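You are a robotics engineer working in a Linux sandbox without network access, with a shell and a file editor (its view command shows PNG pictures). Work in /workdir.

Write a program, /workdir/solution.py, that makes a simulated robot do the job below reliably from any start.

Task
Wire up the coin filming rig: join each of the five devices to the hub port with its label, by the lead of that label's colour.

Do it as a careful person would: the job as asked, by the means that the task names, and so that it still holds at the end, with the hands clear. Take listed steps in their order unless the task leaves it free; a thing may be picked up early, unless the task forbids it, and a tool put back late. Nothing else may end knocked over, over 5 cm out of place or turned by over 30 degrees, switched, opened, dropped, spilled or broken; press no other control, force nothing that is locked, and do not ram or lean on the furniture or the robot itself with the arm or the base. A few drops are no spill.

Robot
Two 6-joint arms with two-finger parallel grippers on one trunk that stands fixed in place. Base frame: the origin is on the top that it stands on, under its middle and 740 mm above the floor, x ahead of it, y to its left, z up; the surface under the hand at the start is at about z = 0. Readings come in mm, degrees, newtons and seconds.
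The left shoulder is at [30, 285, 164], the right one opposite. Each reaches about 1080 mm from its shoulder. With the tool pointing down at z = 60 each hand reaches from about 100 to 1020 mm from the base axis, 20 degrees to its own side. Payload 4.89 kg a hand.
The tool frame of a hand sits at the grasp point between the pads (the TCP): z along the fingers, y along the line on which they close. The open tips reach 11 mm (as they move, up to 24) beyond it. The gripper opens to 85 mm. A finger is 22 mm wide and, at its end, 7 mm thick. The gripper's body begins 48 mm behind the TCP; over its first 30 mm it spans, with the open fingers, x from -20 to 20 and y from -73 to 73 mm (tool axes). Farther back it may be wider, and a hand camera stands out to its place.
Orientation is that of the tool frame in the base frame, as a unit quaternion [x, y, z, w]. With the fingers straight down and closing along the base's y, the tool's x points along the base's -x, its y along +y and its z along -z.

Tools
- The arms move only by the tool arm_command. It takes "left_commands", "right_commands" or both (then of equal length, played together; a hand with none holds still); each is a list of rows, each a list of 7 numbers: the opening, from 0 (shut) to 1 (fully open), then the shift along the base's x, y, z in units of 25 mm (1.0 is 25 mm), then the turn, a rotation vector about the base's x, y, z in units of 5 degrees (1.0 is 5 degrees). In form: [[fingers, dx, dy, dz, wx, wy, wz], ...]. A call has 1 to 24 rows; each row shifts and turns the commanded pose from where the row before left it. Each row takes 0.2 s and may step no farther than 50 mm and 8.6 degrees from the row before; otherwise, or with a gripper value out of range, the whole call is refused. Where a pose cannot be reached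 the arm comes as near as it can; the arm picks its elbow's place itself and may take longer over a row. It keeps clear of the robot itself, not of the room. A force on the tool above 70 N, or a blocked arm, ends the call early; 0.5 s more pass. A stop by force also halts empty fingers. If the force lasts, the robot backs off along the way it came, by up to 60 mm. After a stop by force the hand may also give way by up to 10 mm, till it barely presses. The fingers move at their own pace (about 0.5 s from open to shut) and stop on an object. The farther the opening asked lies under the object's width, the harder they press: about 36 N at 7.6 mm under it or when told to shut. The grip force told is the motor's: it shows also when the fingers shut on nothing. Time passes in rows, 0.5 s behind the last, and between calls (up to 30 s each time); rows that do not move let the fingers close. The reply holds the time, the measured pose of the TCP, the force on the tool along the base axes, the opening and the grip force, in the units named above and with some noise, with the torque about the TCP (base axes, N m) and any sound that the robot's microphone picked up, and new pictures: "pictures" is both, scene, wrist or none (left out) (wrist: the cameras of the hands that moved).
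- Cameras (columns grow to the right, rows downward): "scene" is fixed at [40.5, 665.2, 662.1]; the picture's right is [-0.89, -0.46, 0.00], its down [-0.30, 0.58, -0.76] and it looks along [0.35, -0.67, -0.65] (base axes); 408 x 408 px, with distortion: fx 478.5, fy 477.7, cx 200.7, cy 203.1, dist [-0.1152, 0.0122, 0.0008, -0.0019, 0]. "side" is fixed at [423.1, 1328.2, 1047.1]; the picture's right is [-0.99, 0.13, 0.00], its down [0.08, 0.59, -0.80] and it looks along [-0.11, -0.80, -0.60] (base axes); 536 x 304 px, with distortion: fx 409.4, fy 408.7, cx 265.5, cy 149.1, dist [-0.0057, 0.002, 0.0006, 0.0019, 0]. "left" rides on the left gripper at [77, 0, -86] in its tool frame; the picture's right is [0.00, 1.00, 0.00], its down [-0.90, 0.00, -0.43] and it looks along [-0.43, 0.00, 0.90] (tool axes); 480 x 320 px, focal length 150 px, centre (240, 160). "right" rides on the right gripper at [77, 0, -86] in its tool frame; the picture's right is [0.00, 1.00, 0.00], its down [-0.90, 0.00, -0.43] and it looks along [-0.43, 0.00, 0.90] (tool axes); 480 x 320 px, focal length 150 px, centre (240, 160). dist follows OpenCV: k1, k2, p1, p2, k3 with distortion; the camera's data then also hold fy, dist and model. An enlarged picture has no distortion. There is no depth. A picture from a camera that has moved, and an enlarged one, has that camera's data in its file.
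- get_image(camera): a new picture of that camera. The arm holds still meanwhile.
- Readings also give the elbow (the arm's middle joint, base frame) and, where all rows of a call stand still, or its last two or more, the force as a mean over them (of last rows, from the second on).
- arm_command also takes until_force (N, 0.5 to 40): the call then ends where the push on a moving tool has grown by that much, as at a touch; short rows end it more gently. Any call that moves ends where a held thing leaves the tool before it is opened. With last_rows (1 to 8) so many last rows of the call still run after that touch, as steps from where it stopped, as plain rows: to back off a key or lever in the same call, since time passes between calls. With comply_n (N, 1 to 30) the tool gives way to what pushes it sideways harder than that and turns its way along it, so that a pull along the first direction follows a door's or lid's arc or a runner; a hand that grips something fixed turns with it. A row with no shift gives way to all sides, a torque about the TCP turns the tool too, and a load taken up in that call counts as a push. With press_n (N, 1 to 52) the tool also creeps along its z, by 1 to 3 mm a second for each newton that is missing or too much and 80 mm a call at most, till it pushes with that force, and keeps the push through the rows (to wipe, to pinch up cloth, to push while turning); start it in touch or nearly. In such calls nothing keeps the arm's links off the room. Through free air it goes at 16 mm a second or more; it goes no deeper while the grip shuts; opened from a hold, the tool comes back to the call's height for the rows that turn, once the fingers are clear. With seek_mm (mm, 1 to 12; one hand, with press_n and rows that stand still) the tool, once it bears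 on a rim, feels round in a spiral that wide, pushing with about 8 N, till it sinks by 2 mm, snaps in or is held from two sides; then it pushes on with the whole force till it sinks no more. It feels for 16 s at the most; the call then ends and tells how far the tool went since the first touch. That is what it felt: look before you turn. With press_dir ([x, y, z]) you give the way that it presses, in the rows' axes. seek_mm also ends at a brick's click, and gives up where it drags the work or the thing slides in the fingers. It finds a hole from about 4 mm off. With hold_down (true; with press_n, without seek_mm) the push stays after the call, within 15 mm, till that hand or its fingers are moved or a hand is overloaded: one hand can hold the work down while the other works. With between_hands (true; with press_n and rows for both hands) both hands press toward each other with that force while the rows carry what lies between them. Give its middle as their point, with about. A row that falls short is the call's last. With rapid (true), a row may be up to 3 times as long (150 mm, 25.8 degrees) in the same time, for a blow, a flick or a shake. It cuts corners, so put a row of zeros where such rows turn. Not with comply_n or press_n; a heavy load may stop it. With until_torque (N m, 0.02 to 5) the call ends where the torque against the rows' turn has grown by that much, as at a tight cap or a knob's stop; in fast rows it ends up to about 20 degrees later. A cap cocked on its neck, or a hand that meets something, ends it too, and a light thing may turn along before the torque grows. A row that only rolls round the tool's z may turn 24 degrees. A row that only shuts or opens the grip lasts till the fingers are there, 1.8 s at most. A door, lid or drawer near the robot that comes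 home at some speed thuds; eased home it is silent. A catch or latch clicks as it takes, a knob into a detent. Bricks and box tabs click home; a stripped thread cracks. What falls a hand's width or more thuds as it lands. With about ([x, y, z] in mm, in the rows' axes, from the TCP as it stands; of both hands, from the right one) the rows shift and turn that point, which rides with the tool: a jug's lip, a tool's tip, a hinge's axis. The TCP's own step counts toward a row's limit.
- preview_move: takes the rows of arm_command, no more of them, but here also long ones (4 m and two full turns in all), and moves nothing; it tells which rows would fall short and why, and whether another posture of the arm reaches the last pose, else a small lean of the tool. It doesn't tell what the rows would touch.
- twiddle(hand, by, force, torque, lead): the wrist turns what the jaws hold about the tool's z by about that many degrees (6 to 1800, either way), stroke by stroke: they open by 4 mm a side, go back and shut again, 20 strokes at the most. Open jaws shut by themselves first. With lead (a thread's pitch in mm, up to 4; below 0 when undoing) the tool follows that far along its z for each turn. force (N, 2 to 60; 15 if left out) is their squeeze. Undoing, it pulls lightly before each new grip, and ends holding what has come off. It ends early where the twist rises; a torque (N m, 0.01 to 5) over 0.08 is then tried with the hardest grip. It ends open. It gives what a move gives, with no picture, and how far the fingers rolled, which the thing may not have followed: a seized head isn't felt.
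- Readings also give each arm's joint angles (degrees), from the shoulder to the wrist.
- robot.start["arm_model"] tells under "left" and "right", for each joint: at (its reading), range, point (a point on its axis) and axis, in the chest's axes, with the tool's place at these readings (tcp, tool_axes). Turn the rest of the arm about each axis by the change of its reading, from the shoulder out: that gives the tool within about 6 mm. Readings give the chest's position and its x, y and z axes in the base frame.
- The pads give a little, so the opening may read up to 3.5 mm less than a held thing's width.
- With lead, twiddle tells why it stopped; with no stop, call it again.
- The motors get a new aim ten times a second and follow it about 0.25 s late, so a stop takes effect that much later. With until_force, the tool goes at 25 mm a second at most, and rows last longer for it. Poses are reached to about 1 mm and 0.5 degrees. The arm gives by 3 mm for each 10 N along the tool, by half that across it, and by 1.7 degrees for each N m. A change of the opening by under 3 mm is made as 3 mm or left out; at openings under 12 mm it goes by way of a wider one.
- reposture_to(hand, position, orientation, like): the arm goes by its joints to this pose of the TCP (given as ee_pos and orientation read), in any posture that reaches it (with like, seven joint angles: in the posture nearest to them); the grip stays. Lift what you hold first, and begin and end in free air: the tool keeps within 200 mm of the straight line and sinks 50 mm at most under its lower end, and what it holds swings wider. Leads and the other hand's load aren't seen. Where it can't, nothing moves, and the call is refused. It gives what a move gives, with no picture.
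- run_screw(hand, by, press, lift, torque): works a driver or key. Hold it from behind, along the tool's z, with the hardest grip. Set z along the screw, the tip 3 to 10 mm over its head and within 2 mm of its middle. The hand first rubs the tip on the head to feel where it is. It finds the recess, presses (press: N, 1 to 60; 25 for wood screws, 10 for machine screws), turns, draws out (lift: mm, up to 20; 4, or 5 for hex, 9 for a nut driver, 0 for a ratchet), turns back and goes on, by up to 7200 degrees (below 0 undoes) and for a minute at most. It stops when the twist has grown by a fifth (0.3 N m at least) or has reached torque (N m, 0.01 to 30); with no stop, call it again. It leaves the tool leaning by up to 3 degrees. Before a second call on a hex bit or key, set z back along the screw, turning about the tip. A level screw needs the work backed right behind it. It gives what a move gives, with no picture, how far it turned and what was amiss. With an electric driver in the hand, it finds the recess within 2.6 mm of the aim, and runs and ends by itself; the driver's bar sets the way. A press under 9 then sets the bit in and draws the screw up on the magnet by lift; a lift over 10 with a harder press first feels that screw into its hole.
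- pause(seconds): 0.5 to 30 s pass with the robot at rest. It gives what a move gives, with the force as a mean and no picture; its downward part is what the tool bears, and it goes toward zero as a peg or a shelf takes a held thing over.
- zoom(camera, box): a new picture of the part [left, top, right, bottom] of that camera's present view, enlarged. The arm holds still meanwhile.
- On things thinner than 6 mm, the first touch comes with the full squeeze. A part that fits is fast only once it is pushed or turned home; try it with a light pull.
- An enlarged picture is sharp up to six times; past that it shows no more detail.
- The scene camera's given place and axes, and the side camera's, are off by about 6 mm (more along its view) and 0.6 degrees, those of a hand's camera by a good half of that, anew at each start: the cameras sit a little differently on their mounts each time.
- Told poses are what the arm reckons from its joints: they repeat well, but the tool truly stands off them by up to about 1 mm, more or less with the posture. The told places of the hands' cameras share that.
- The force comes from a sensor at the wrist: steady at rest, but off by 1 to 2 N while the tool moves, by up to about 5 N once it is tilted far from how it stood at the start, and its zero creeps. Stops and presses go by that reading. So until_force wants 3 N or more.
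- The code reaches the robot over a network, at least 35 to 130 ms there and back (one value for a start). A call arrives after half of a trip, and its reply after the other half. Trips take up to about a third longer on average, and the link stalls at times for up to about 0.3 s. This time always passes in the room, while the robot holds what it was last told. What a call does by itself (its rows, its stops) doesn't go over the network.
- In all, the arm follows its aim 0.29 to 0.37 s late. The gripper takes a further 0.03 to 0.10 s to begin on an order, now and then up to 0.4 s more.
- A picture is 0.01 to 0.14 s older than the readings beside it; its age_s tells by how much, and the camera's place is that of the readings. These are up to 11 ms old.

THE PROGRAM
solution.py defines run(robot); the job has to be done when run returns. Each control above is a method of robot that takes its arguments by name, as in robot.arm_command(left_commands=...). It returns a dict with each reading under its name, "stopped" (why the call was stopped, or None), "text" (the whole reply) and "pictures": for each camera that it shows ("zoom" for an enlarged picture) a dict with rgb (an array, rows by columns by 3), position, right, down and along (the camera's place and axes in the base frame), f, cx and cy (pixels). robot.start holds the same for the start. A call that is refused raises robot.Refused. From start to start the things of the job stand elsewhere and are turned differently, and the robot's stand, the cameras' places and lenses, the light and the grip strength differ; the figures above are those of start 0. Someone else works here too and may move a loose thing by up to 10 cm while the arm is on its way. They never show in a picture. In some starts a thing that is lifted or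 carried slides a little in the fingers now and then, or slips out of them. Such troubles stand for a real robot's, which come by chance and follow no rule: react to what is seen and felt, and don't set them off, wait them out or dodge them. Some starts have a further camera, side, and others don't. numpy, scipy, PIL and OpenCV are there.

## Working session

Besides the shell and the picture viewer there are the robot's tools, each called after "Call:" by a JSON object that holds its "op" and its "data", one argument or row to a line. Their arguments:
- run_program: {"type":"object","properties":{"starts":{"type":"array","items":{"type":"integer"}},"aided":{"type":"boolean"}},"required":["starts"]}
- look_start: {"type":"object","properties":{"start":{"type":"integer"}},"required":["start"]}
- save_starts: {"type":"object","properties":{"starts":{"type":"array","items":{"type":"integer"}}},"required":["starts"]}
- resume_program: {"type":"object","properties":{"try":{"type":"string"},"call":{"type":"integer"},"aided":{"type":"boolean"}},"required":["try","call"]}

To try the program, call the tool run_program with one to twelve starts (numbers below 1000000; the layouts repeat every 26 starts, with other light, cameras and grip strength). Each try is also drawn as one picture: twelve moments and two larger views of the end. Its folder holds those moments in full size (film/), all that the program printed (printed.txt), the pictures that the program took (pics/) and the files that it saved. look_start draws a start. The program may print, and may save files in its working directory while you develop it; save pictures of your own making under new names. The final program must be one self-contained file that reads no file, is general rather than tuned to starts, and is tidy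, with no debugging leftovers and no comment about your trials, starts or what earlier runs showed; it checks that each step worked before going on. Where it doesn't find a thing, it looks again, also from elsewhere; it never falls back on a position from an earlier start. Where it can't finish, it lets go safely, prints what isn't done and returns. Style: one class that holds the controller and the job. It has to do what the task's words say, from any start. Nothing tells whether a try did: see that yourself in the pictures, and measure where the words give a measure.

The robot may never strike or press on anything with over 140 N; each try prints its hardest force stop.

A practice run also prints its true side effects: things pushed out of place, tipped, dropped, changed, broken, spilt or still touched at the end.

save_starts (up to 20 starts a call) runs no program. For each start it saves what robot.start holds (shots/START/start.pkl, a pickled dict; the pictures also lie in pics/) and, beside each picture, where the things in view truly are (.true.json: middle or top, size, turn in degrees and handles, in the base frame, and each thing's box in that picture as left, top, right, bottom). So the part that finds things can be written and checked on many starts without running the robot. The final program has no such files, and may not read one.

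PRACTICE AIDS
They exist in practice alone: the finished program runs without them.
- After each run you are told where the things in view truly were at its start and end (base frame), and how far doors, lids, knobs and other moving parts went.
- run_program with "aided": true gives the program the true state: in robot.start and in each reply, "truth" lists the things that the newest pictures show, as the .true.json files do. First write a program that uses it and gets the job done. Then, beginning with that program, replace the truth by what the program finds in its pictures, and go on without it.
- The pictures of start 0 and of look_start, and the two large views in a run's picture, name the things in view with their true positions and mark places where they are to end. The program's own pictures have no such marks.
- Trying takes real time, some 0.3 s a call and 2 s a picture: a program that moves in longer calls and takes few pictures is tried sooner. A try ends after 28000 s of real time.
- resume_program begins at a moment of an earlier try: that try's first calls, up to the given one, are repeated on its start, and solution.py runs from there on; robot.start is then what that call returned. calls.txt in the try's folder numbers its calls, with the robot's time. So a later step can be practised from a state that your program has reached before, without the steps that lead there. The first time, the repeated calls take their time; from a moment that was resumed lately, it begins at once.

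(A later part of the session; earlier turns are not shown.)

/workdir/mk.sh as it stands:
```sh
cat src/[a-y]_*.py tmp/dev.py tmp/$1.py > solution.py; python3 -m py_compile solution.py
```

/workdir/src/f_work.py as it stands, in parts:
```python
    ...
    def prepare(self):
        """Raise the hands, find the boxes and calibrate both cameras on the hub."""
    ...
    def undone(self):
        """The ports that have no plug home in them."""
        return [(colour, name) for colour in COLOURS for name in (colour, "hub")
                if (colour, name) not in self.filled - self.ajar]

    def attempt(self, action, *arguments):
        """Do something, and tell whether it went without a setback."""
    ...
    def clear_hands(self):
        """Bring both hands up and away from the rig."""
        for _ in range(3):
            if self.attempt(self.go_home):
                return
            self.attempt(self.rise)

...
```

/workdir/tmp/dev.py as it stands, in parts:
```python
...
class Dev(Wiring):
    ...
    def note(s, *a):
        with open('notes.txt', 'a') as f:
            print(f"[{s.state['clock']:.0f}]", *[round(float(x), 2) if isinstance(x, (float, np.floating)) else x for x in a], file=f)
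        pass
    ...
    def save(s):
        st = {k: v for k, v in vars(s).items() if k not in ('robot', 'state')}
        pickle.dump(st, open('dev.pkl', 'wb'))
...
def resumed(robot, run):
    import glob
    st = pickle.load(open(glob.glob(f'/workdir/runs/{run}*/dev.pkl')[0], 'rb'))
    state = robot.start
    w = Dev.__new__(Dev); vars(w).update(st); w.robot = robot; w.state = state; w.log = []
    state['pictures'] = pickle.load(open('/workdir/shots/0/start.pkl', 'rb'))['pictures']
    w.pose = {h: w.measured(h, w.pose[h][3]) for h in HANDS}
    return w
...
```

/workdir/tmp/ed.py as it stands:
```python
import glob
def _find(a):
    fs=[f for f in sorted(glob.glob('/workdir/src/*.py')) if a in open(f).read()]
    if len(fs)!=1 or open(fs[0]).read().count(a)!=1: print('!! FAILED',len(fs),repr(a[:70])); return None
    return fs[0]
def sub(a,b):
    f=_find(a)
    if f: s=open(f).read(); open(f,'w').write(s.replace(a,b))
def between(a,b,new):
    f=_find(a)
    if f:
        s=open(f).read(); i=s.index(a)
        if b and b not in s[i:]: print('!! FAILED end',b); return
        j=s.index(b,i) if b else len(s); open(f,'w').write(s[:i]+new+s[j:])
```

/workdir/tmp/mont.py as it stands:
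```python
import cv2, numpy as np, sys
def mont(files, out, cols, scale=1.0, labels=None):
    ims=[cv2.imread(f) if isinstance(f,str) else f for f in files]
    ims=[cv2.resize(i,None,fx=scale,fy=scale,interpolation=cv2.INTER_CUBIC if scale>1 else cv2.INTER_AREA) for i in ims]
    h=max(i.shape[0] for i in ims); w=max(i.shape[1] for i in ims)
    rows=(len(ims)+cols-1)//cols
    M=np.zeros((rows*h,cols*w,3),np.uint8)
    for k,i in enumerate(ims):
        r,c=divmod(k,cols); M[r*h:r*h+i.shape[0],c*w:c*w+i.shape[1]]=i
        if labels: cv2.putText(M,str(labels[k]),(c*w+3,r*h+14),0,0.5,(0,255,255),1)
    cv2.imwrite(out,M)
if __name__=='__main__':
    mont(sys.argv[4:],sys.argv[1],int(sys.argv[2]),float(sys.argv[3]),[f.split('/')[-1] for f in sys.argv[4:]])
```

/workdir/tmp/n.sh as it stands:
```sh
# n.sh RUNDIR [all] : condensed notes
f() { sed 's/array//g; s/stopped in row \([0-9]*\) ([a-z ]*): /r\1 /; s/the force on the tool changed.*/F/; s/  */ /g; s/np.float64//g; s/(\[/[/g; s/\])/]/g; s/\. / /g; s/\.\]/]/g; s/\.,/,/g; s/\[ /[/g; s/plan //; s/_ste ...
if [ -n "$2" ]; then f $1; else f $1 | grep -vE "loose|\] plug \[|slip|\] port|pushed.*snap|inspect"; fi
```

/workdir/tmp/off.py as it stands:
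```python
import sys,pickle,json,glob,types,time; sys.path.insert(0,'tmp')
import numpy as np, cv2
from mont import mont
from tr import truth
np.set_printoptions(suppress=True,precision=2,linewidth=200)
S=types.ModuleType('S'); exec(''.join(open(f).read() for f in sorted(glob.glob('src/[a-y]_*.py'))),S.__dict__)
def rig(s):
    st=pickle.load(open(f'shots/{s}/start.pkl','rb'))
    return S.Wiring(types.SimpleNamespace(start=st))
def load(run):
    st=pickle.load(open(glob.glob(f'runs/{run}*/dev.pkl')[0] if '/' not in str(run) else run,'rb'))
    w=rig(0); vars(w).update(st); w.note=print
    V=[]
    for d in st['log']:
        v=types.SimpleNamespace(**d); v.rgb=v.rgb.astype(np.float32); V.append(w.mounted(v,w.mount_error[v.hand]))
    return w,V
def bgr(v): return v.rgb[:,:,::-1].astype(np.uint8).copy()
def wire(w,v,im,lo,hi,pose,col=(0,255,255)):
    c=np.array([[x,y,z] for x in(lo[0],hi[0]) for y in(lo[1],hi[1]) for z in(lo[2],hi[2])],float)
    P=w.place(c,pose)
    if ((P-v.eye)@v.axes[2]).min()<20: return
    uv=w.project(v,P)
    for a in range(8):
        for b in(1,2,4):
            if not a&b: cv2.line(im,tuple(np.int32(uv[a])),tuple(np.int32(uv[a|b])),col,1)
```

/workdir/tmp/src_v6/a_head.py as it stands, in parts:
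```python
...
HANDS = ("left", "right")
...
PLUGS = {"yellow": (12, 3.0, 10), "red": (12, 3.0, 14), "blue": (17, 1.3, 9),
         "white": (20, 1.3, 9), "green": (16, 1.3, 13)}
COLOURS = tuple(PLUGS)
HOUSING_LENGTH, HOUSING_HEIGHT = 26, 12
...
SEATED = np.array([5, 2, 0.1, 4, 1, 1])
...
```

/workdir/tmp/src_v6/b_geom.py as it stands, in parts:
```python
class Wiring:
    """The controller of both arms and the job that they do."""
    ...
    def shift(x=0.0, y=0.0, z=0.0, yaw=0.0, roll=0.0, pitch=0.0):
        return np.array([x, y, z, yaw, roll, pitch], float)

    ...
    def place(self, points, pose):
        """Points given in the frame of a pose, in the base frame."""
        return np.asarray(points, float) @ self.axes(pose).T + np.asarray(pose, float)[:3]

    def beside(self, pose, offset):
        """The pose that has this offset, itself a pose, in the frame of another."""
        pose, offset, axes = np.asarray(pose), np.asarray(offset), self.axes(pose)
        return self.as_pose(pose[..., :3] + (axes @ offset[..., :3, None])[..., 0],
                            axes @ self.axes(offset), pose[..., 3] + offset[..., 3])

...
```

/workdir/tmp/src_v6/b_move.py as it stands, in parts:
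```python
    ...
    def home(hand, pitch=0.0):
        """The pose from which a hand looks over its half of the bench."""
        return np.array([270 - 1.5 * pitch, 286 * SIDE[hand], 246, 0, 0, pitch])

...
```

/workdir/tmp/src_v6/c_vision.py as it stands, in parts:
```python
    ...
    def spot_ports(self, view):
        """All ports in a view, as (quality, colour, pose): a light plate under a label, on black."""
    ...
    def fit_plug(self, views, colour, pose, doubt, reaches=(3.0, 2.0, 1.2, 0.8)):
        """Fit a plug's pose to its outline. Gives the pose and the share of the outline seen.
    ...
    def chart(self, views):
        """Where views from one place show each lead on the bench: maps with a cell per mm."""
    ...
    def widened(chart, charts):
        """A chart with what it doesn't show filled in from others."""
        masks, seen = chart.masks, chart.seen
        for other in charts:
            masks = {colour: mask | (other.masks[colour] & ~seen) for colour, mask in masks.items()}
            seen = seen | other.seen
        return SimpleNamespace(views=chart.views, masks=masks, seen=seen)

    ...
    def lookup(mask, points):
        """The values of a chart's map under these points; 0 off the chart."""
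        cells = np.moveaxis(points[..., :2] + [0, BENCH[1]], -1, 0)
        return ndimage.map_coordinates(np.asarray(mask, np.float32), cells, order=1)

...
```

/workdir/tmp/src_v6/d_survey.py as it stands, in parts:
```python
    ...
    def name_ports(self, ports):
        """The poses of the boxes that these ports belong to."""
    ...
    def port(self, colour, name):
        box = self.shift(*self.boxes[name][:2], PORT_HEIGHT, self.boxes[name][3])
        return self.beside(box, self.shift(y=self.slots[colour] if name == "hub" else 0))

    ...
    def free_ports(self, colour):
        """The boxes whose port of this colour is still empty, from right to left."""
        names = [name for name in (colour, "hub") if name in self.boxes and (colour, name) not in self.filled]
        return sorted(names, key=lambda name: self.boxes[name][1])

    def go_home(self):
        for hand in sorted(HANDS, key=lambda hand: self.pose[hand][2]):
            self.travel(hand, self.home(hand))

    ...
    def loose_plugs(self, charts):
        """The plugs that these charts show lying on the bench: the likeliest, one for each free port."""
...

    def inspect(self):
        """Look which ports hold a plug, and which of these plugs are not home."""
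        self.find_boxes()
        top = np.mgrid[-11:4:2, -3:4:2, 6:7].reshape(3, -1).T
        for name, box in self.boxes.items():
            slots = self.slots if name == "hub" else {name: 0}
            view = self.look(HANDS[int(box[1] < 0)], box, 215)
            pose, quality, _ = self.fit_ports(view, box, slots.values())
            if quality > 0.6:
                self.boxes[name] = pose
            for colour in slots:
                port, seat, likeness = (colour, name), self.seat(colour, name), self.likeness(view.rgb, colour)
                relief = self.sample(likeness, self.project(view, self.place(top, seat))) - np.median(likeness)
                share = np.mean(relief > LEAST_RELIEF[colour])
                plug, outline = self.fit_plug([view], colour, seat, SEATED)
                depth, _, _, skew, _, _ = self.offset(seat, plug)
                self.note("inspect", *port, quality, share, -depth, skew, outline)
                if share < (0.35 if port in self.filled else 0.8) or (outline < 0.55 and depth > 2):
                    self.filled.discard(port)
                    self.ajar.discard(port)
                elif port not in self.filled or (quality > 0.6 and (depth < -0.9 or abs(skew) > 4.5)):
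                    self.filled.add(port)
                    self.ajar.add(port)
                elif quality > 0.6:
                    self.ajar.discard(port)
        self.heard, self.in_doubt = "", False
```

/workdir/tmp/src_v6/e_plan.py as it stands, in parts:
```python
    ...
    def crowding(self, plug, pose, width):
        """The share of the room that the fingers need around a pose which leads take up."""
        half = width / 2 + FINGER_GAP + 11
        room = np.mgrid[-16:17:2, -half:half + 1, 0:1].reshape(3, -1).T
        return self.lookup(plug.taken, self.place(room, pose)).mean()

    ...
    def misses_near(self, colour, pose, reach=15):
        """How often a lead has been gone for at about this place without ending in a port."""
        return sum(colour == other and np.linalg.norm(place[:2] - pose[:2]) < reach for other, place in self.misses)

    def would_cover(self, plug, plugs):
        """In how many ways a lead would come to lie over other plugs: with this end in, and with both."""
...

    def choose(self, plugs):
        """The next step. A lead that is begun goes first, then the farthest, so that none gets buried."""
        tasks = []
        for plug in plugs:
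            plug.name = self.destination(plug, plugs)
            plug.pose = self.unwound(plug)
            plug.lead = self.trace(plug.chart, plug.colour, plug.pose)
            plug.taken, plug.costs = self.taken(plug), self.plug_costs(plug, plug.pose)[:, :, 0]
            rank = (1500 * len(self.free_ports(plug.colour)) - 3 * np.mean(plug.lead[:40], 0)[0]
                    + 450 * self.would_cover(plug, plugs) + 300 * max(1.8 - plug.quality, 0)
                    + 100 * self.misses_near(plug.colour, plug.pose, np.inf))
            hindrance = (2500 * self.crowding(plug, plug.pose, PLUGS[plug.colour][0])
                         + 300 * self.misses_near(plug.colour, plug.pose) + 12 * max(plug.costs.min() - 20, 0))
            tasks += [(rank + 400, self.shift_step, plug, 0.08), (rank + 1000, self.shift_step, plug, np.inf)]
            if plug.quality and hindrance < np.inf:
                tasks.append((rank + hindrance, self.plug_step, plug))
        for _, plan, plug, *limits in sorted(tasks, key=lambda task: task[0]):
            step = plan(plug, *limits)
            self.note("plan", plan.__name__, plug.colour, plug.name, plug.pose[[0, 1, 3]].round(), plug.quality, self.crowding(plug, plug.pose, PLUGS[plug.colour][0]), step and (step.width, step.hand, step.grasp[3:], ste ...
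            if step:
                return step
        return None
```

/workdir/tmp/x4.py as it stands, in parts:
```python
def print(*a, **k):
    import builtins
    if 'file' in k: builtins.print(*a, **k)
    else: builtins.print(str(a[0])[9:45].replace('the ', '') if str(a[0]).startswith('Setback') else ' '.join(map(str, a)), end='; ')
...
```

View /workdir/tmp/m1.png

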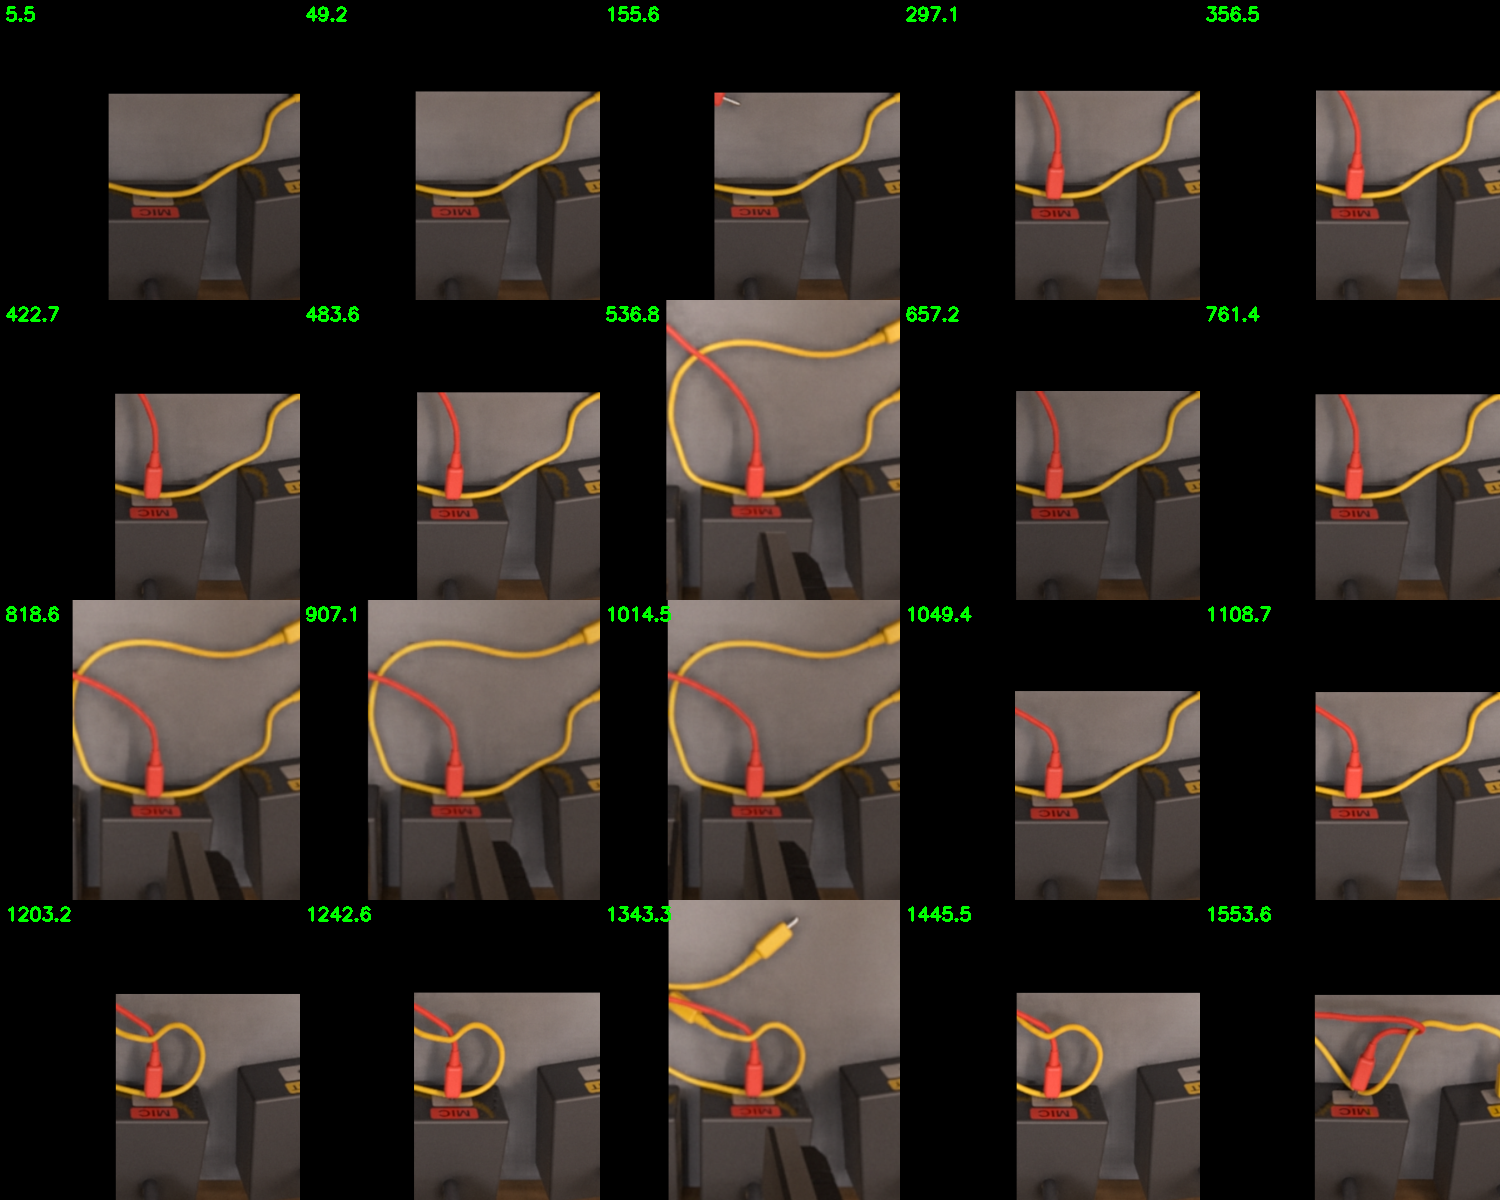

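```bash
cd /workdir && cat src/c_vision.py
```

```text
    # ------------------------------------------------------------------ pictures

    def zoom(self, hand, middle, width):
        """An enlarged picture of a hand camera; middle and width are in pixels of the whole view."""
        whole = self.robot.start["pictures"][hand]["rgb"].shape[1::-1]
        size = np.array([3, 2]) * int(np.clip(width, whole[0] / 6 + 1, whole[0]) / 3)
        corner = np.clip(np.asarray(middle) - size / 2, 0, whole - size).astype(int)
        reply = self.robot.zoom(camera=hand, box=[*corner.tolist(), *(corner + size).tolist()])
        return self.view(hand, reply["pictures"]["zoom"], self.state[hand + "_ee_pos"])

    def look(self, hand, point, span):
        """An enlarged picture that is about span mm wide at this point."""
        whole = dict(self.robot.start["pictures"][hand])
        tool = Rotation.from_quat(self.state[hand + "_orientation"]).as_matrix()
        whole["right"], whole["down"], whole["along"] = self.mount_axes[hand] @ tool.T
        view = self.view(hand, whole, self.state[hand + "_ee_pos"])
        point = np.asarray(point, float)[:3]
        return self.zoom(hand, self.project(view, point), span / self.pixel_size(view, point))

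    def view(self, hand, picture, tcp):
        """A picture of a hand camera together with where that camera truly was."""
        view = SimpleNamespace(
            hand=hand, tcp=np.array(tcp, float), rgb=picture["rgb"].astype(np.float32),
            told=np.array([picture["right"], picture["down"], picture["along"]], float),
            f=picture["f"], centre=np.array([picture["cx"], picture["cy"]], float))
        return self.mounted(view, self.mount_error[hand])

    def mounted(self, view, error):
        """Place a view's camera, given the shift and turn of the camera on its mount."""
        view.eye = view.tcp + (self.mount_place[view.hand] + error[:3]) @ view.told
        view.axes = Rotation.from_rotvec(error[3:], degrees=True).as_matrix() @ view.told
        return view

    @staticmethod
    def project(view, points):
        ahead = (points - view.eye) @ view.axes.T
        return view.centre + view.f * ahead[..., :2] / np.maximum(ahead[..., 2:], 1.0)

    @staticmethod
    def pixel_size(view, points):
        """Millimetres per pixel at these points."""
        return (points - view.eye) @ view.axes[2] / view.f

    @staticmethod
    def sample(image, pixels):
        """Interpolated values of a one-channel image; NaN outside it."""
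        return ndimage.map_coordinates(image, [pixels[..., 1] - 0.5, pixels[..., 0] - 0.5],
                                       order=1, cval=np.nan)

    def colour_at(self, view, points):
        pixels = self.project(view, points)
        return np.stack([self.sample(view.rgb[..., k], pixels) for k in range(3)], -1)

    def edges(self, image, pixels, normals, reach):
        """The steepest fall of the image along each normal: its pixel and how far it falls."""
        steps = np.arange(-reach - 1.5, reach + 1.6, 0.5)
        profile = self.sample(image, pixels[:, None] + steps[:, None] * normals[:, None])
        fall = ndimage.gaussian_filter1d(profile[:, :-2] - profile[:, 2:], 1.2, axis=1)
        fall = np.where(np.isnan(fall).any(1, keepdims=True), 0.0, fall)
        steps = steps[1:-1]
        peak = 1 + np.argmax((fall * np.exp(-0.5 * (steps / (reach + 1)) ** 2))[:, 1:-1], 1)
        before, top, after = (fall[np.arange(len(peak)), peak + k] for k in (-1, 0, 1))
        between = 0.5 * (before - after) / np.minimum(before - 2 * top + after, -1e-9)
        offset = steps[peak] + 0.5 * np.clip(between, -1, 1)
        return pixels + offset[:, None] * normals, top

    # ------------------------------------------------------------------ finding ports

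    @staticmethod
    def port_outline(offsets):
        """Points on the rims of the plates and labels of a box, and their outward normals."""
        points, normals = [], []
        for offset in offsets:
            for (width, height), rise in ((PLATE, 0), (LABEL, LABEL_RISE)):
                for sign in (-1, 1):
                    for t in np.linspace(3 - width / 2, width / 2 - 3, 10):
                        points.append([0, offset + t, rise + sign * height / 2])
                        normals.append([0, 0, sign])
                    for t in np.linspace(3 - height / 2, height / 2 - 3, 6):
                        points.append([0, offset + sign * width / 2, rise + t])
                        normals.append([0, sign, 0])
        return np.array(points, float), np.array(normals, float)

    def fit_ports(self, view, pose, offsets):
        """Fit a box's pose to the rims of its plates and labels.

        Gives the pose, the share of the rims that was seen, and the edges it rests on.
        """
        image = np.log(view.rgb.max(2) + 25)
        rim, outward = self.port_outline(offsets)
        pose, height_doubt = np.array(pose, float), 0.02 if view.hand in self.calibrated else 8
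        for reach in (2.5, 1.5, 1.0, 0.7):
            pixels = self.project(view, self.place(rim, pose))
            along = self.project(view, self.place(rim + np.cross(outward, [1, 0, 0]), pose))
            normals = (along - pixels)[:, ::-1] * [1, -1]
            out = self.project(view, self.place(rim + outward, pose)) - pixels
            normals *= (np.sign(np.sum(normals * out, 1)) /
                        np.maximum(np.linalg.norm(normals, axis=1), 1e-9))[:, None]
            scale = max(self.pixel_size(view, pose[:3]), 0.1)
            found, fall = self.edges(image, pixels, normals, max(reach / scale, 1.5))
            seen = fall > 0.05
            if seen.sum() < 20:
                return pose, 0.0, None
            edges = (rim[seen], found[seen], normals[seen])

            def misfit(free):
                return np.r_[self.rim_misfit(view, [*free, 0, 0], *edges),
                             (free[2] - PORT_HEIGHT) / height_doubt]

            fit = least_squares(misfit, pose[:4], loss="soft_l1", f_scale=0.4)
            pose[:4] = fit.x
        close = np.abs(fit.fun[:-1]) < max(0.9, 0.45 / scale)
        return pose, close.sum() / len(rim), tuple(part[close] for part in edges)

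    def rim_misfit(self, view, pose, rim, found, normals):
        return np.sum((self.project(view, self.place(rim, pose)) - found) * normals, 1)

    def label_colour(self, view, port):
        """The colour of a port's label, judged against the grey plate under it."""
        spots = np.array([[0, t, z] for t in np.linspace(-12, 12, 9) for z in (-5, -4, 4, 5)])
        label = self.colour_at(view, self.place(spots + [0, 0, LABEL_RISE], port))
        plate = self.colour_at(view, self.place(spots * [1, 1, 1.6], port))
        tint = np.median(np.nan_to_num(label), 0) / (np.median(np.nan_to_num(plate), 0) + 1)
        return self.colour_name(tint)

    @staticmethod
    def colour_name(rgb):
        hue, saturation, _ = cv2.cvtColor(np.float32(rgb)[None, None], cv2.COLOR_RGB2HSV)[0, 0]
        if saturation < 0.28:
            return "white"
        return min(HUES, key=lambda colour: abs((hue - HUES[colour] + 180) % 360 - 180))

    def spot_ports(self, view):
        """All ports in a view, as (quality, colour, pose): a light plate under a label, on black."""
        image = cv2.GaussianBlur(np.log(view.rgb.max(2) + 25), (0, 0), 0.8)
        spots = np.mgrid[220:520:1.5, -640:640:2.5, PORT_HEIGHT:PORT_HEIGHT + 1].reshape(3, -1).T
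        spots = spots[np.isfinite(self.sample(image, self.project(view, spots)))]
        level = [self.sample(image, self.project(view, spots + [0, y, z]))
                 for y, z in ((0, 8), (0, 16), (-14, -15), (14, -15), (0, 30.5))]
        spots = spots[np.minimum(*level[:2]) - np.maximum(np.minimum(*level[2:4]), level[4]) > 0.2]
        rim, outward = self.port_outline([0])
        probes = np.vstack([rim[::2] - 1.8 * outward[::2], rim[::2] + 1.8 * outward[::2]])
        yaws = np.arange(-48, 49, 8)
        scores = np.zeros((len(yaws), len(spots)))
        for score, yaw in zip(scores, yaws):
            values = self.sample(image, self.project(
                view, spots[:, None] + self.place(probes, [0, 0, 0, yaw, 0, 0])))
            step = np.nan_to_num(np.subtract(*np.split(values, 2, axis=1)))
            score[:] = np.clip(step, -0.3, 0.3).mean(1)
        ports = []
        while len(spots) and scores.max() > 0.13:
            turn, best = np.unravel_index(scores.argmax(), scores.shape)
            pose, quality, _ = self.fit_ports(view, [*spots[best], yaws[turn], 0, 0], [0])
            if quality > 0.7:
                ports.append((quality, self.label_colour(view, pose), pose))
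            scores[:, np.linalg.norm(spots - spots[best], axis=1) < 22] = 0
        return ports

    # ------------------------------------------------------------------ finding plugs

    @staticmethod
    def likeness(rgb, colour):
        """An image that is high where a picture shows this colour."""
        red, green, blue = np.moveaxis(rgb, 2, 0)
        if colour == "white":
            return 0.7 * np.log(rgb.min(2) + 25)
        excess = {"red": red - green, "yellow": np.minimum(red, green) - blue,
                  "blue": blue - red, "green": green - np.maximum(red, blue)}[colour]
        return excess / (rgb.max(2) + 25)

    def outline(self, view, colour, pose):
        """Points along the outline of a plug's housing, in the plug's frame, and their normals.

        The points lie on the box that is left of the housing without its rounding.
        """
        width, rounding, _ = PLUGS[colour]
        half = np.array([HOUSING_LENGTH, width, HOUSING_HEIGHT]) / 2 - rounding
        corners = half * (np.indices((2, 2, 2)).reshape(3, -1).T * 2 - 1)
        pixels = self.project(view, self.place(corners, pose))
        hull = cv2.convexHull(pixels.astype(np.float32), returnPoints=False)[:, 0]
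        points, normals = [], []
        for a, b in zip(hull, np.roll(hull, -1)):
            along = pixels[b] - pixels[a]
            length = np.linalg.norm(along) + 1e-9
            count = int(length * self.pixel_size(view, pose[:3]) / 1.2) + 1
            for share in (np.arange(count) + 0.5) / count:
                points.append(corners[a] + share * (corners[b] - corners[a]))
                normals.append([along[1] / length, -along[0] / length])
        points, normals = np.array(points), np.array(normals)
        sleeve = self.place(np.linspace([-13, 0, 0], [-30, 0, 0], 12), pose)
        rims = self.rim_pixels(view, colour, pose, points, normals)
        apart = np.linalg.norm(rims[:, None] - self.project(view, sleeve), axis=2).min(1)
        free = apart * self.pixel_size(view, pose[:3]) > 4.2
        return points[free], normals[free]

    def rim_pixels(self, view, colour, pose, points, normals):
        points = self.place(points, pose)
        rounding = PLUGS[colour][1] / self.pixel_size(view, points)
        return self.project(view, points) + rounding[:, None] * normals

    def fit_plug(self, views, colour, pose, doubt, reaches=(3.0, 2.0, 1.2, 0.8)):
        """Fit a plug's pose to its outline. Gives the pose and the share of the outline seen.

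        doubt tells how far the pose may be off: along, across and over the plug, then in yaw,
        roll and pitch.
        """
        images = [np.maximum(self.likeness(view.rgb, colour), 0) for view in views]
        guess, change = np.array(pose, float), np.zeros(6)

        def changed(change):
            return np.r_[self.place(change[:3] * doubt[:3], guess),
                         guess[3:] + change[3:] * doubt[3:]]

        for reach in reaches:
            pose, edges, total = changed(change), [], 0
            for view, image in zip(views, images):
                points, normals = self.outline(view, colour, pose)
                scale = max(self.pixel_size(view, pose[:3]), 0.1)
                found, fall = self.edges(image, self.rim_pixels(view, colour, pose, points, normals),
                                         normals, max(reach / scale, 1.5))
                seen = fall > 0.02
                edges.append((view, points[seen], normals[seen], found[seen], 0.12 + 0.4 * scale))
                total += len(points)

            def misfit(change):
                pose = changed(change)
                return np.concatenate([
                    np.sum((self.rim_pixels(view, colour, pose, points, normals) - found) * normals, 1)
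                    * self.pixel_size(view, guess[:3]) / noise
                    for view, points, normals, found, noise in edges])

            change = least_squares(lambda free: np.r_[np.arcsinh(misfit(free) / reach), free / reach * 2],
                                   change, xtol=1e-3).x
        return changed(change), np.sum(np.abs(misfit(change)) < 2.5) / max(total, 1)

    def chart(self, views):
        """Where views from one place show each lead on the bench: maps with a cell per mm."""
        cells = np.moveaxis(np.mgrid[0:BENCH[0], -BENCH[1]:BENCH[1], 6:7][..., 0], 0, -1)
        chart = SimpleNamespace(views=views, seen=np.zeros(cells.shape[:2], bool),
                                masks={colour: np.zeros(cells.shape[:2], bool) for colour in COLOURS})
        bare = cells[..., 0] < self.bench[0] + 15
        for name, box in self.boxes.items():
            local = (cells - box[:3]) @ self.axes(box)
            bare &= (local[..., 0] < -1) | (np.abs(local[..., 1]) > BOXES[name][1] + 12)
        for view in views:
            pixels = np.float32(self.project(view, cells) - 0.5)
            seen = (pixels > 0).all(2) & (pixels < 2 * self.middle(view) - 1).all(2)
            if not seen.any():
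                continue
            part = ndimage.find_objects(seen.astype(int))[0]
            seen = seen[part] & bare[part]
            chart.seen[part] |= seen
            flat = cv2.remap(view.rgb, pixels[part], None, cv2.INTER_LINEAR,
                             borderMode=cv2.BORDER_REFLECT)
            flat = cv2.GaussianBlur(flat, (0, 0), 0.7)
            hue, saturation, _ = cv2.split(cv2.cvtColor(flat, cv2.COLOR_RGB2HSV))
            for colour in COLOURS:
                level = self.likeness(flat, colour)
                level -= level.min()
                relief = level - cv2.medianBlur(np.uint8(np.minimum(level * 150, 255)), 71) / 150
                if colour == "white":
                    relief *= saturation < 0.33
                else:
                    relief *= np.abs((hue - HUES[colour] + 180) % 360 - 180) < HUE_SPREAD[colour]
                least = np.maximum(LEAST_RELIEF[colour], 0.45 * cv2.dilate(relief, np.ones((7, 7))))
                chart.masks[colour][part] |= seen & (relief > least)
        return chart

    @staticmethod
    def widened(chart, charts):
        """A chart with what it doesn't show filled in from others."""
        masks, seen = chart.masks, chart.seen
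        for other in charts:
            masks = {colour: mask | (other.masks[colour] & ~seen) for colour, mask in masks.items()}
            seen = seen | other.seen
        return SimpleNamespace(views=chart.views, masks=masks, seen=seen)

    @staticmethod
    def middle(view):
        return np.array(view.rgb.shape[1::-1]) / 2

    @staticmethod
    def lookup(mask, points):
        """The values of a chart's map under these points; 0 off the chart."""
        cells = np.moveaxis(points[..., :2] + [0, BENCH[1]], -1, 0)
        return ndimage.map_coordinates(np.asarray(mask, np.float32), cells, order=1)

    def spot_plugs(self, chart, colour):
        """All plugs of a colour that lie on a chart, as (quality, pose)."""
        width, mask = PLUGS[colour][0], chart.masks[colour]
        depth = ndimage.distance_transform_edt(ndimage.binary_closing(mask, iterations=2))
        cores = np.argwhere((depth > 4) & (depth > cv2.dilate(depth, np.ones((5, 5))) - 1))
        spots = np.c_[cores - [0, BENCH[1]], np.full(len(cores), 6.0)][::2]
        yaws = np.arange(-180, 180, 8)
        turns = self.axes([[0, 0, 0, yaw, 0, 0] for yaw in yaws])

        def share(image, alongs, acrosses):
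            offsets = np.array([[s, t, 0] for s in alongs for t in acrosses], float)
            points = spots[:, None, None] + np.einsum("tij,nj->tni", turns, offsets)
            return self.lookup(image, points).mean(2)

        housing = share(mask, range(-11, 12, 2), np.linspace(1.5 - width / 2, width / 2 - 1.5, 4))
        flanks = share(mask, range(-12, 13, 4), (-width / 2 - 6, width / 2 + 6))
        neck = share(mask, (-21, -25), (-7, 7)) + share(mask, (21, 25), (-7, 7))
        tail, nose = share(mask, range(-28, -16, 2), (0,)), share(mask, range(20, 32, 2), (0,))
        scores = (housing - flanks - 0.3 * neck + 0.4 * (tail - nose)) * (housing > 0.7) * (tail > 0.3)
        plugs = []
        while len(spots) and scores.max() > 0.75:
            best, turn = np.unravel_index(scores.argmax(), scores.shape)
            view = min(chart.views, key=lambda view: np.max(
                np.abs(self.project(view, spots[best]) / self.middle(view) - 1)))
            pose, quality = self.fit_plug([view], colour, [*spots[best], yaws[turn], 0, 0], LYING)
            if quality > 0.45:
                plugs.append((quality + scores.max(), pose))
            apart = np.abs((spots - spots[best]) @ turns[turn])
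            scores[(apart[:, 0] < 26) & (apart[:, 1] < width)] = 0
        return plugs

    def trace(self, chart, colour, plug):
        """Poses every 5 mm along the lead behind a plug, as far as a chart shows it, over small gaps."""
        ridge = cv2.GaussianBlur(np.float32(chart.masks[colour]), (0, 0), 1.5)
        behind = np.outer(np.arange(-2, -50, -2), [1, 0, 0])
        poses = [self.beside(self.shift(*plug[:2], 6, plug[3]), self.shift(-20))]
        while len(poses) < 110:
            turns = [poses[-1] + self.shift(yaw=yaw) for yaw in (0, -4, 4, -9, 9, -15, 15, -22, 22)]
            near, far = np.split(self.lookup(ridge, np.array([self.place(behind, turn) for turn in turns])), 2, 1)
            shares = near.mean(1) if near.mean(1).max() > 0.25 else 0.7 * far.mean(1)
            if shares.max() < 0.25:
                break
            poses.append(self.beside(turns[shares.argmax()], self.shift(-5)))
        return poses
```

```bash
cd /workdir && ls runs | grep -E "start(1|27|53|79|105|261|287)$"; for r in $(ls runs | grep -E "start(1|27|53|79|105|261|287)$"); do ls runs/$r/dev.pkl 2>/dev/null; done; ls tmp/*.py | tr '\n' ' '; cat tmp/t15.py; ls -d runs/*/dev.pkl | sed 's/runs.//; s/.dev.pkl//' | tail -60 | tr '\n' ' '
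```

```text
002_start1
008_start1
009_start1
023_start1
025_start1
028_start1
029_start1
030_start1
037_start261
039_start1
runs/023_start1/dev.pkl
runs/025_start1/dev.pkl
runs/028_start1/dev.pkl
runs/030_start1/dev.pkl
runs/039_start1/dev.pkl
tmp/ba.py tmp/ba2.py tmp/ba3.py tmp/base.py tmp/dev.py tmp/ed.py tmp/fails.py tmp/final.py tmp/final_v1.py tmp/final_v2.py tmp/geo.py tmp/lay.py tmp/mont.py tmp/near.py tmp/off.py tmp/p.py tmp/pl.py tmp/seq.py tmp/sh.py tmp/spot.py tmp/st.py tmp/steps.py tmp/t.py tmp/t1.py tmp/t10.py tmp/t11.py tmp/t12.py tmp/t13.py tmp/t14.py tmp/t15.py tmp/t16.py tmp/t2.py tmp/t3.py tmp/t4.py tmp/t5.py tmp/t9.py tmp/tops.py tmp/tr.py tmp/vis.py tmp/x1.py tmp/x2.py tmp/x3.py tmp/x4.py tmp/x5.py tmp/x6.py tmp/x7.py tmp/x8.py import sys; sys.path.insert(0,'tmp')
from off import *
w,V=load(f'runs/{sys.argv[1]}/dev.pkl'); a,b=map(float,sys.argv[2:4])
vs=[v for v in V if a<v.clock<b and v.tag in('measure_plug','ends_in_hand','measure_port','measure_lead')][:12]
mont([bgr(v) for v in vs],'tmp/m1.png',4,.62,[f'{v.clock:.0f} {v.tag}' for v in vs])
025_start3 025_start4 025_start5 025_start7 028_start1 028_start10 028_start12 028_start13 028_start14 028_start15 028_start18 028_start2 028_start3 028_start7 028_start8 028_start9 030_start1 030_start14 030_start16 030_start19 030_start20 030_start21 030_start22 030_start23 030_start24 030_start25 030_start4 030_start9 034_start104 034_start106 034_start109 034_start110 034_start111 034_start114 034_start115 034_start119 034_start120 034_start121 034_start124 034_start127 035_start120 036_start120 038_start260 038_start270 039_start1 039_start260 039_start4 040_start272 040_start273 040_start274 040_start275 040_start276 040_start277 040_start279 040_start286 040_start288 040_start290 040_start292 040_start296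 041_start288 
```

```bash
cd /workdir && cat tmp/off.py tmp/pl.py; sh tmp/n.sh 039_start1 | head -50
```

```text
import sys,pickle,json,glob,types,time; sys.path.insert(0,'tmp')
import numpy as np, cv2
from mont import mont
from tr import truth
np.set_printoptions(suppress=True,precision=2,linewidth=200)
S=types.ModuleType('S'); exec(''.join(open(f).read() for f in sorted(glob.glob('src/[a-y]_*.py'))),S.__dict__)
def rig(s):
    st=pickle.load(open(f'shots/{s}/start.pkl','rb'))
    return S.Wiring(types.SimpleNamespace(start=st))
def load(run):
    st=pickle.load(open(glob.glob(f'runs/{run}*/dev.pkl')[0] if '/' not in str(run) else run,'rb'))
    w=rig(0); vars(w).update(st); w.note=print
    V=[]
    for d in st['log']:
        v=types.SimpleNamespace(**d); v.rgb=v.rgb.astype(np.float32); V.append(w.mounted(v,w.mount_error[v.hand]))
    return w,V
def bgr(v): return v.rgb[:,:,::-1].astype(np.uint8).copy()
def wire(w,v,im,lo,hi,pose,col=(0,255,255)):
    c=np.array([[x,y,z] for x in(lo[0],hi[0]) for y in(lo[1],hi[1]) for z in(lo[2],hi[2])],float)
    P=w.place(c,pose)
    if ((P-v.eye)@v.axes[2]).min()<20: return
    uv=w.project(v,P)
    for a in range(8):
        for b in(1,2,4):
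            if not a&b: cv2.line(im,tuple(np.int32(uv[a])),tuple(np.int32(uv[a|b])),col,1)
# replay the planner on a logged survey: pl.py RUNDIR clock
import sys; sys.path.insert(0,'tmp')
from off import *
def at(run,clock,filled=None):
    w,V=load(f'runs/{run}/dev.pkl'); w.random=np.random.default_rng(0); w.misses=[]
    L=[v for v in V if v.tag=='look_round' and v.clock<clock+0.6][-8:]
    if filled is not None: w.filled=set(filled)
    pass
    w.pose={h:w.home(h) for h in S.HANDS}
    return w,L
if __name__=='__main__':
    w,L=at(sys.argv[1],float(sys.argv[2]),eval(sys.argv[3]) if len(sys.argv)>3 else None)
    t=time.time(); ch=[w.chart(L[:4]),w.chart(L[4:])]; plugs=w.loose_plugs(ch); print(time.time()-t,[(p.colour,p.pose[[0,1,3]].round(),round(p.quality,2)) for p in plugs])
    t=time.time(); w.choose(plugs); print(time.time()-t)
    for p in plugs:
        t=time.time(); st=w.shift_step(p,np.inf); print(p.colour,p.pose[[0,1,3]].round(),p.costs.min().round(),st and (st.width,st.hand,st.grasp[3:],st.pose[[0,1,3]].round(),st.goal[[0,1,3]].round()),round(time.time()-t,1))
    t=time.time(); print('ends',[(p.colour,p.pose[[0,1,3]].round()) for p in w.loose_ends(ch)],time.time()-t)sed: can't read runs/039_start1/notes.txt: No such file or directory
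```

```bash
cd /workdir && ls runs/039_start1; sh tmp/n.sh 030_start1 | head -50; cat > tmp/t17.py <<'EOF'
import sys; sys.path.insert(0,'tmp')
from off import *
run=sys.argv[1]
w,V=load(f'runs/{run}/dev.pkl'); w.random=np.random.default_rng(0); w.misses=[]; w.filled=set(); w.pose={h:w.home(h) for h in S.HANDS}
L=[v for v in V if v.tag=='look_round'][:8]
F=[v for v in V if v.tag=='find_boxes' and v.clock<L[0].clock][-6:]
w.boxes.update(w.name_ports(sum((w.spot_ports(v) for v in F),[])))
ch=[w.chart(L[:4]),w.chart(L[4:])]; plugs=w.loose_plugs(ch)
w.choose(plugs)
for p in plugs: print(p.colour,p.name,p.pose[[0,1,3]].round(),'far',round(np.mean(p.lead[:40],0)[0]),'cover',w.would_cover(p,plugs),'cost',p.costs.min().round(),'crowd',round(w.crowding(p,p.pose,S.PLUGS[p.colour][0]),3))
c=w.widened(ch[0],ch); im=np.full(c.seen.shape+(3,),30,np.uint8); im[c.seen]=70
for k,col in dict(yellow=(0,255,255),red=(0,0,255),blue=(255,120,0),white=(255,255,255),green=(0,255,0)).items(): im[c.masks[k]]=col
cv2.imwrite('tmp/m1.png',im)
EOF
python3 tmp/t17.py 030_start1
```

```text
calls.txt
dev.pkl
film
film.png
pics
printed.txt
solution.py
[44] {'h': [364 60 -1] 'r': [365 319 0] 'y': [343 428 11] 'b': [343 220 -2] 'g': [354 -279 3] 'w': [348 -134 0]} [365.85 59.78] {right 'left'}
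[48] plug red hub [224 304 97] 2.4 0.0 (12 left [0 0 -20] [270 -286] [224 304 97] [333 99 -1])
[94] shift red red [174 291 91] 2.0 0.0 (5 left [0 0 0] [270 -286] [163 162 75] [134 40 75])
[106] blocked 0.0
[125] plug red red [127 167 98] 2.1 0.07 (12 left [0 0 -4] [270 -286] [127 167 98] [333 319 0])
[138] blocked 2.56
[177] plug white hub [282 -75 -84] 2.36 0.06 (20 right [0 0 -15] [270 286] [282 -75 -84] [337 22 -1])
[229] plug white white [232 -57 -87] 2.39 0.05 (20 right [0 0 -15] [270 286] [232 -57 -87] [321 -134 0])
[249] blocked 2.22
[281] plug green hub [180 -207 -122] 2.35 0.02 (16 left [0 0 -15] [270 -286] [180 -207 -122] [334 -16 0])
[327] plug green green [155 -159 -115] 2.25 0.01 (16 left [0 0 -15] [380 -340] [155 -159 -115] [323 -280 3])
[380] shift yellow hub [286 438 116] 2.4 0.0 None
[380] plug blue blue [165 -61 -90] 2.2 0.0 (17 right [0 0 -20] [380 340] [165 -61 -90] [316 221 -2])
[442] plug blue hub [128 9 -90] 2.39 0.0 (17 left [0 0 -15] [270 -286] [128 9 -90] [338 59 -0])
[487] shift yellow hub [286 438 116] 2.4 0.0 None
[487] shift yellow hub [286 438 116] 2.4 0.0 None
[487] shift yellow yellow [246 417 118] 2.4 0.0 (5 right [-180 0 -10] [380 340] [279 267 144] [328 232 144])
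[529] shift yellow hub [286 439 118] 2.4 0.0 None
[529] shift yellow yellow [252 382 128] 2.4 0.0 (12 left [0 0 -20] [270 -286] [252 382 128] [218 299 159])
[564] shift yellow hub [286 439 118] 2.4 0.0 None
[564] shift yellow hub [286 439 118] 2.4 0.0 None
[564] shift yellow yellow [200 317 160] 2.4 0.0 (12 right [-180 0 20] [560 300] [200 317 160] [258 248 178])
[610] shift yellow hub [286 439 118] 2.4 0.0 None
[610] plug yellow yellow [197 286 169] 2.24 0.0 (12 right [0 0 -4] [560 300] [197 286 169] [316 423 11])
[677] shift yellow hub [286 439 -242] 2.33 0.21 None
[677] shift yellow hub [286 439 -242] 2.33 0.21 (5 right [180 0 0] [560 300] [324 404 -200] [282 237 -157])
[727] plug yellow hub [251 255 -172] 1.99 0.09 (12 left [0 0 -6] [270 -286] [251 255 -172] [337 135 0])
[795] pushed [0.02 -0.37 -0.33 1.61 -0.21 -0.91] [-0.5 1.6 0.1]
[799] pushed [0.4 -0.15 -0.46 1.39 -0.08 -0.57] [-1.4 1.2 0.3]
[813] filled 10
plan plug_step red hub [224. 304.  97.] 2.399999976158142 0.0 (12, 'left', array([  0.,   0., -25.]), array([ 270., -286.]), array([224., 304.,  97.]), array([333.,  99.,  -1.]))
red hub [224. 304.  97.] far 238 cover 0 cost 5.0 crowd 0.0
green hub [ 179. -209. -120.] far 239 cover 2 cost 4.0 crowd 0.023
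yellow yellow [247. 416. 118.] far 276 cover 1 cost inf crowd 0.002
yellow hub [288. 438. 118.] far 331 cover 0 cost inf crowd 0.001
green green [ 140. -185. -118.] far 198 cover 2 cost 18.0 crowd 0.023
blue hub [ 114.   79. -121.] far 175 cover 0 cost 5.0 crowd 0.0
blue blue [ 154.   55. -119.] far 215 cover 0 cost 17.0 crowd 0.0
red red [175. 296.  91.] far 186 cover 0 cost inf crowd 0.0
white white [242. -73. -92.] far 243 cover 1 cost -2.0 crowd 0.087
white hub [281. -79. -93.] far 287 cover 0 cost 2.0 crowd 0.072
```

View /workdir/tmp/m1.png

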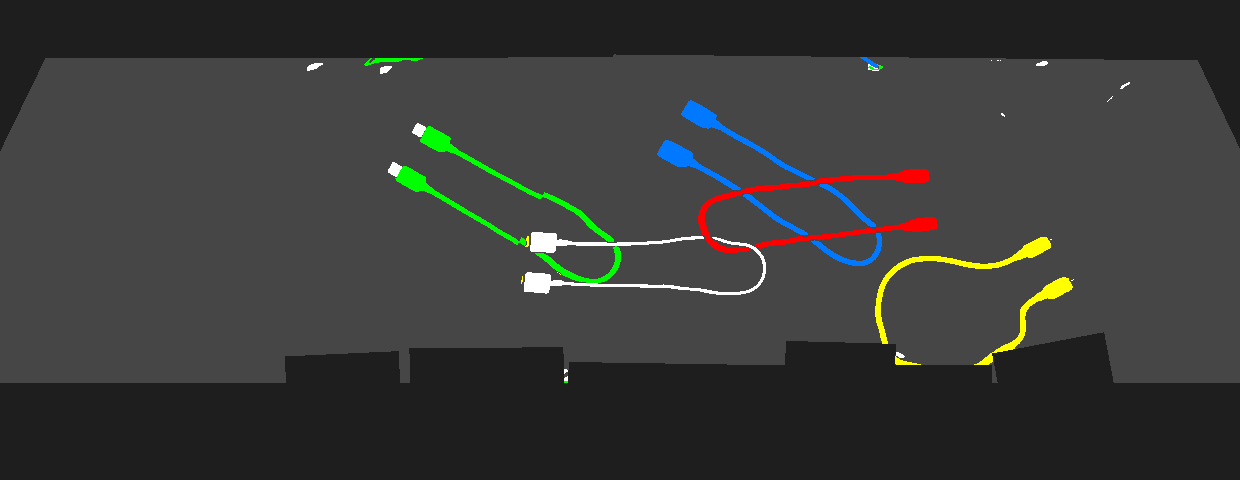

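```bash
cd /workdir && cp -r src tmp/src_v7 && cat > tmp/p.py <<'EOF'
from ed import *
sub('''    def choose(self, plugs):
''','''    def would_trap(self, plug):
        """Whether another loose lead lies against a box where this plug's lead is to go in."""
        foot = np.mgrid[-8:0, -50:51, 0:1].reshape(3, -1).T
        return any(self.lookup(plug.chart.masks[colour], self.place(foot, self.port(plug.colour, name))).sum() > 70
                   for name in self.free_ports(plug.colour)
                   for colour in filter(self.free_ports, COLOURS) if colour != plug.colour)

    def choose(self, plugs):
''')
sub('''                    + 100 * self.misses_near(plug.colour, plug.pose, np.inf))
''','''                    + 1400 * self.would_trap(plug) + 100 * self.misses_near(plug.colour, plug.pose, np.inf))
''')
sub('''    def inspect(self):
''','''    def is_drawn_out(self, view, colour, name):
        """Whether a view shows a plug hanging part way out of a port, as after a pull on its lead."""
        ways = self.beside(self.port(colour, name), [self.shift(yaw=yaw) for yaw in (-12, 0, 12)])
        guesses = [self.beside(way, self.shift(-HOUSING_LENGTH / 2 - share * PLUGS[colour][2]))
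                   for way in ways for share in (0.3, 0.7)]
        self.note("drawn", colour, name, [self.fit_plug([view], colour, guess, SEATED)[1].round(2) for guess in guesses])
        return any(self.fit_plug([view], colour, guess, SEATED)[1] > 0.8 for guess in guesses)

    def inspect(self):
''')
sub('''                    self.filled.discard(port)
                    self.ajar.discard(port)
''','''                    if port in self.filled and self.is_drawn_out(view, *port):
                        self.ajar.add(port)
                    else:
                        self.filled.discard(port)
                        self.ajar.discard(port)
''')
EOF
cd tmp && python3 p.py && cd .. && cat > tmp/x9.py <<'EOF'
def run(robot):
    w = resumed(robot, '030_start1'); w.t0 = time.time()
    w.filled = {(c, n) for c in COLOURS for n in (c, 'hub')}; w.ajar = set(); w.misses = []; w.pressed = []; w.idle = 0
    w.heard = ''; w.random = np.random.default_rng(0)
    w.opening = {h: w.state[h + '_opening'] for h in HANDS}
    j = __import__('json')
    for h in HANDS:
        p = j.load(open(f'/workdir/runs/042_start313/pics/000_{h}.json')); s = pickle.load(open('/workdir/shots/313/start.pkl', 'rb'))
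    robot.start['pictures'] = s['pictures']
    fresh = Wiring(SimpleNamespace(start=s)); w.mount_place, w.mount_axes, w.mount_error = fresh.mount_place, fresh.mount_axes, fresh.mount_error
    w.calibrated = set()
    try:
        w.go_home(); w.prepare(); w.in_doubt = True
        for _ in range(10):
            w.idle += 1
            if not w.attempt(w.advance): w.clear_hands()
            if w.idle >= (4 if w.undone() or w.in_doubt else 1): break
        w.clear_hands(); w.note('filled', 10 - len(w.undone()))
    finally: w.save()
EOF
sed -i "s/p = j.load(open(f'.*json')); s =/s =/" tmp/x9.py; sh mk.sh x9; grep -n "" runs/042_start313/calls.txt | awk '$2>1490' | cut -d: -f2 | awk '{printf "%s:%s:%s ", $1,$2,substr($4,1,1)}'
```

```text
1108:1490.8:a 1109:1496.7:a 1110:1500.9:a 1111:1501.8:a 1112:1501.9:z 1113:1502.0:z 1114:1506.9:a 1115:1508.2:a 1116:1509.6:a 1117:1513.9:a 1118:1515.5:a 1119:1518.0:a 1120:1524.8:a 1121:1527.1:a 1122:1530.0:a 1123:1531.7:a 1124:1531.8:z 1125:1532.0:z 1126:1532.4:z 1127:1532.6:z 1128:1532.7:z 1129:1532.9:z 1130:1533.0:z 1131:1533.3:z 1132:1533.5:z 1133:1533.6:z 1134:1533.7:z 1135:1533.8:z 1136:1535.6:a 1137:1537.3:a 1138:1539.0:a 1139:1539.1:z 1140:1539.3:z 1141:1539.5:z 1142:1539.7:z 1143:1539.8:z 1144:1540.0:z 1145:1540.2:z 1146:1540.5:z 1147:1540.7:z 1148:1540.8:z 1149:1540.9:z 1150:1541.0:z 1151:1542.8:a 1152:1544.6:a 1153:1546.3:a 1154:1546.4:z 1155:1546.5:z 1156:1546.8:z 1157:1547.0:z 1158:1547.1:z 1159:1547.3:z 1160:1547.5:z 1161:1547.8:z 1162:1547.9:z 1163:1548.0:z 1164:1548.2:z 1165:1548.3:z 1166:1550.0:a 1167:1551.8:a 1168:1553.5:a 1169:1553.6:z 1170:1553.8:z 1171:1554.0:z 1172:1554.2:z 1173:1554.3:z 1174:1554.5:z 1175:1554.6:z 1176:1555.0:z 1177:1555.1:z 1178:1555.2:z 1179:1555.3:z 1180:1555.5:z 1181:1557.2:a 1182:1559.0:a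 
```

Call:
{"op": "save_starts", "data": {
  "starts": [313]
}}

```text
shots/313: start.pkl, pics/000_scene.true.json, pics/000_right.true.json, pics/000_left.true.json, pics/000_side.true.json
```

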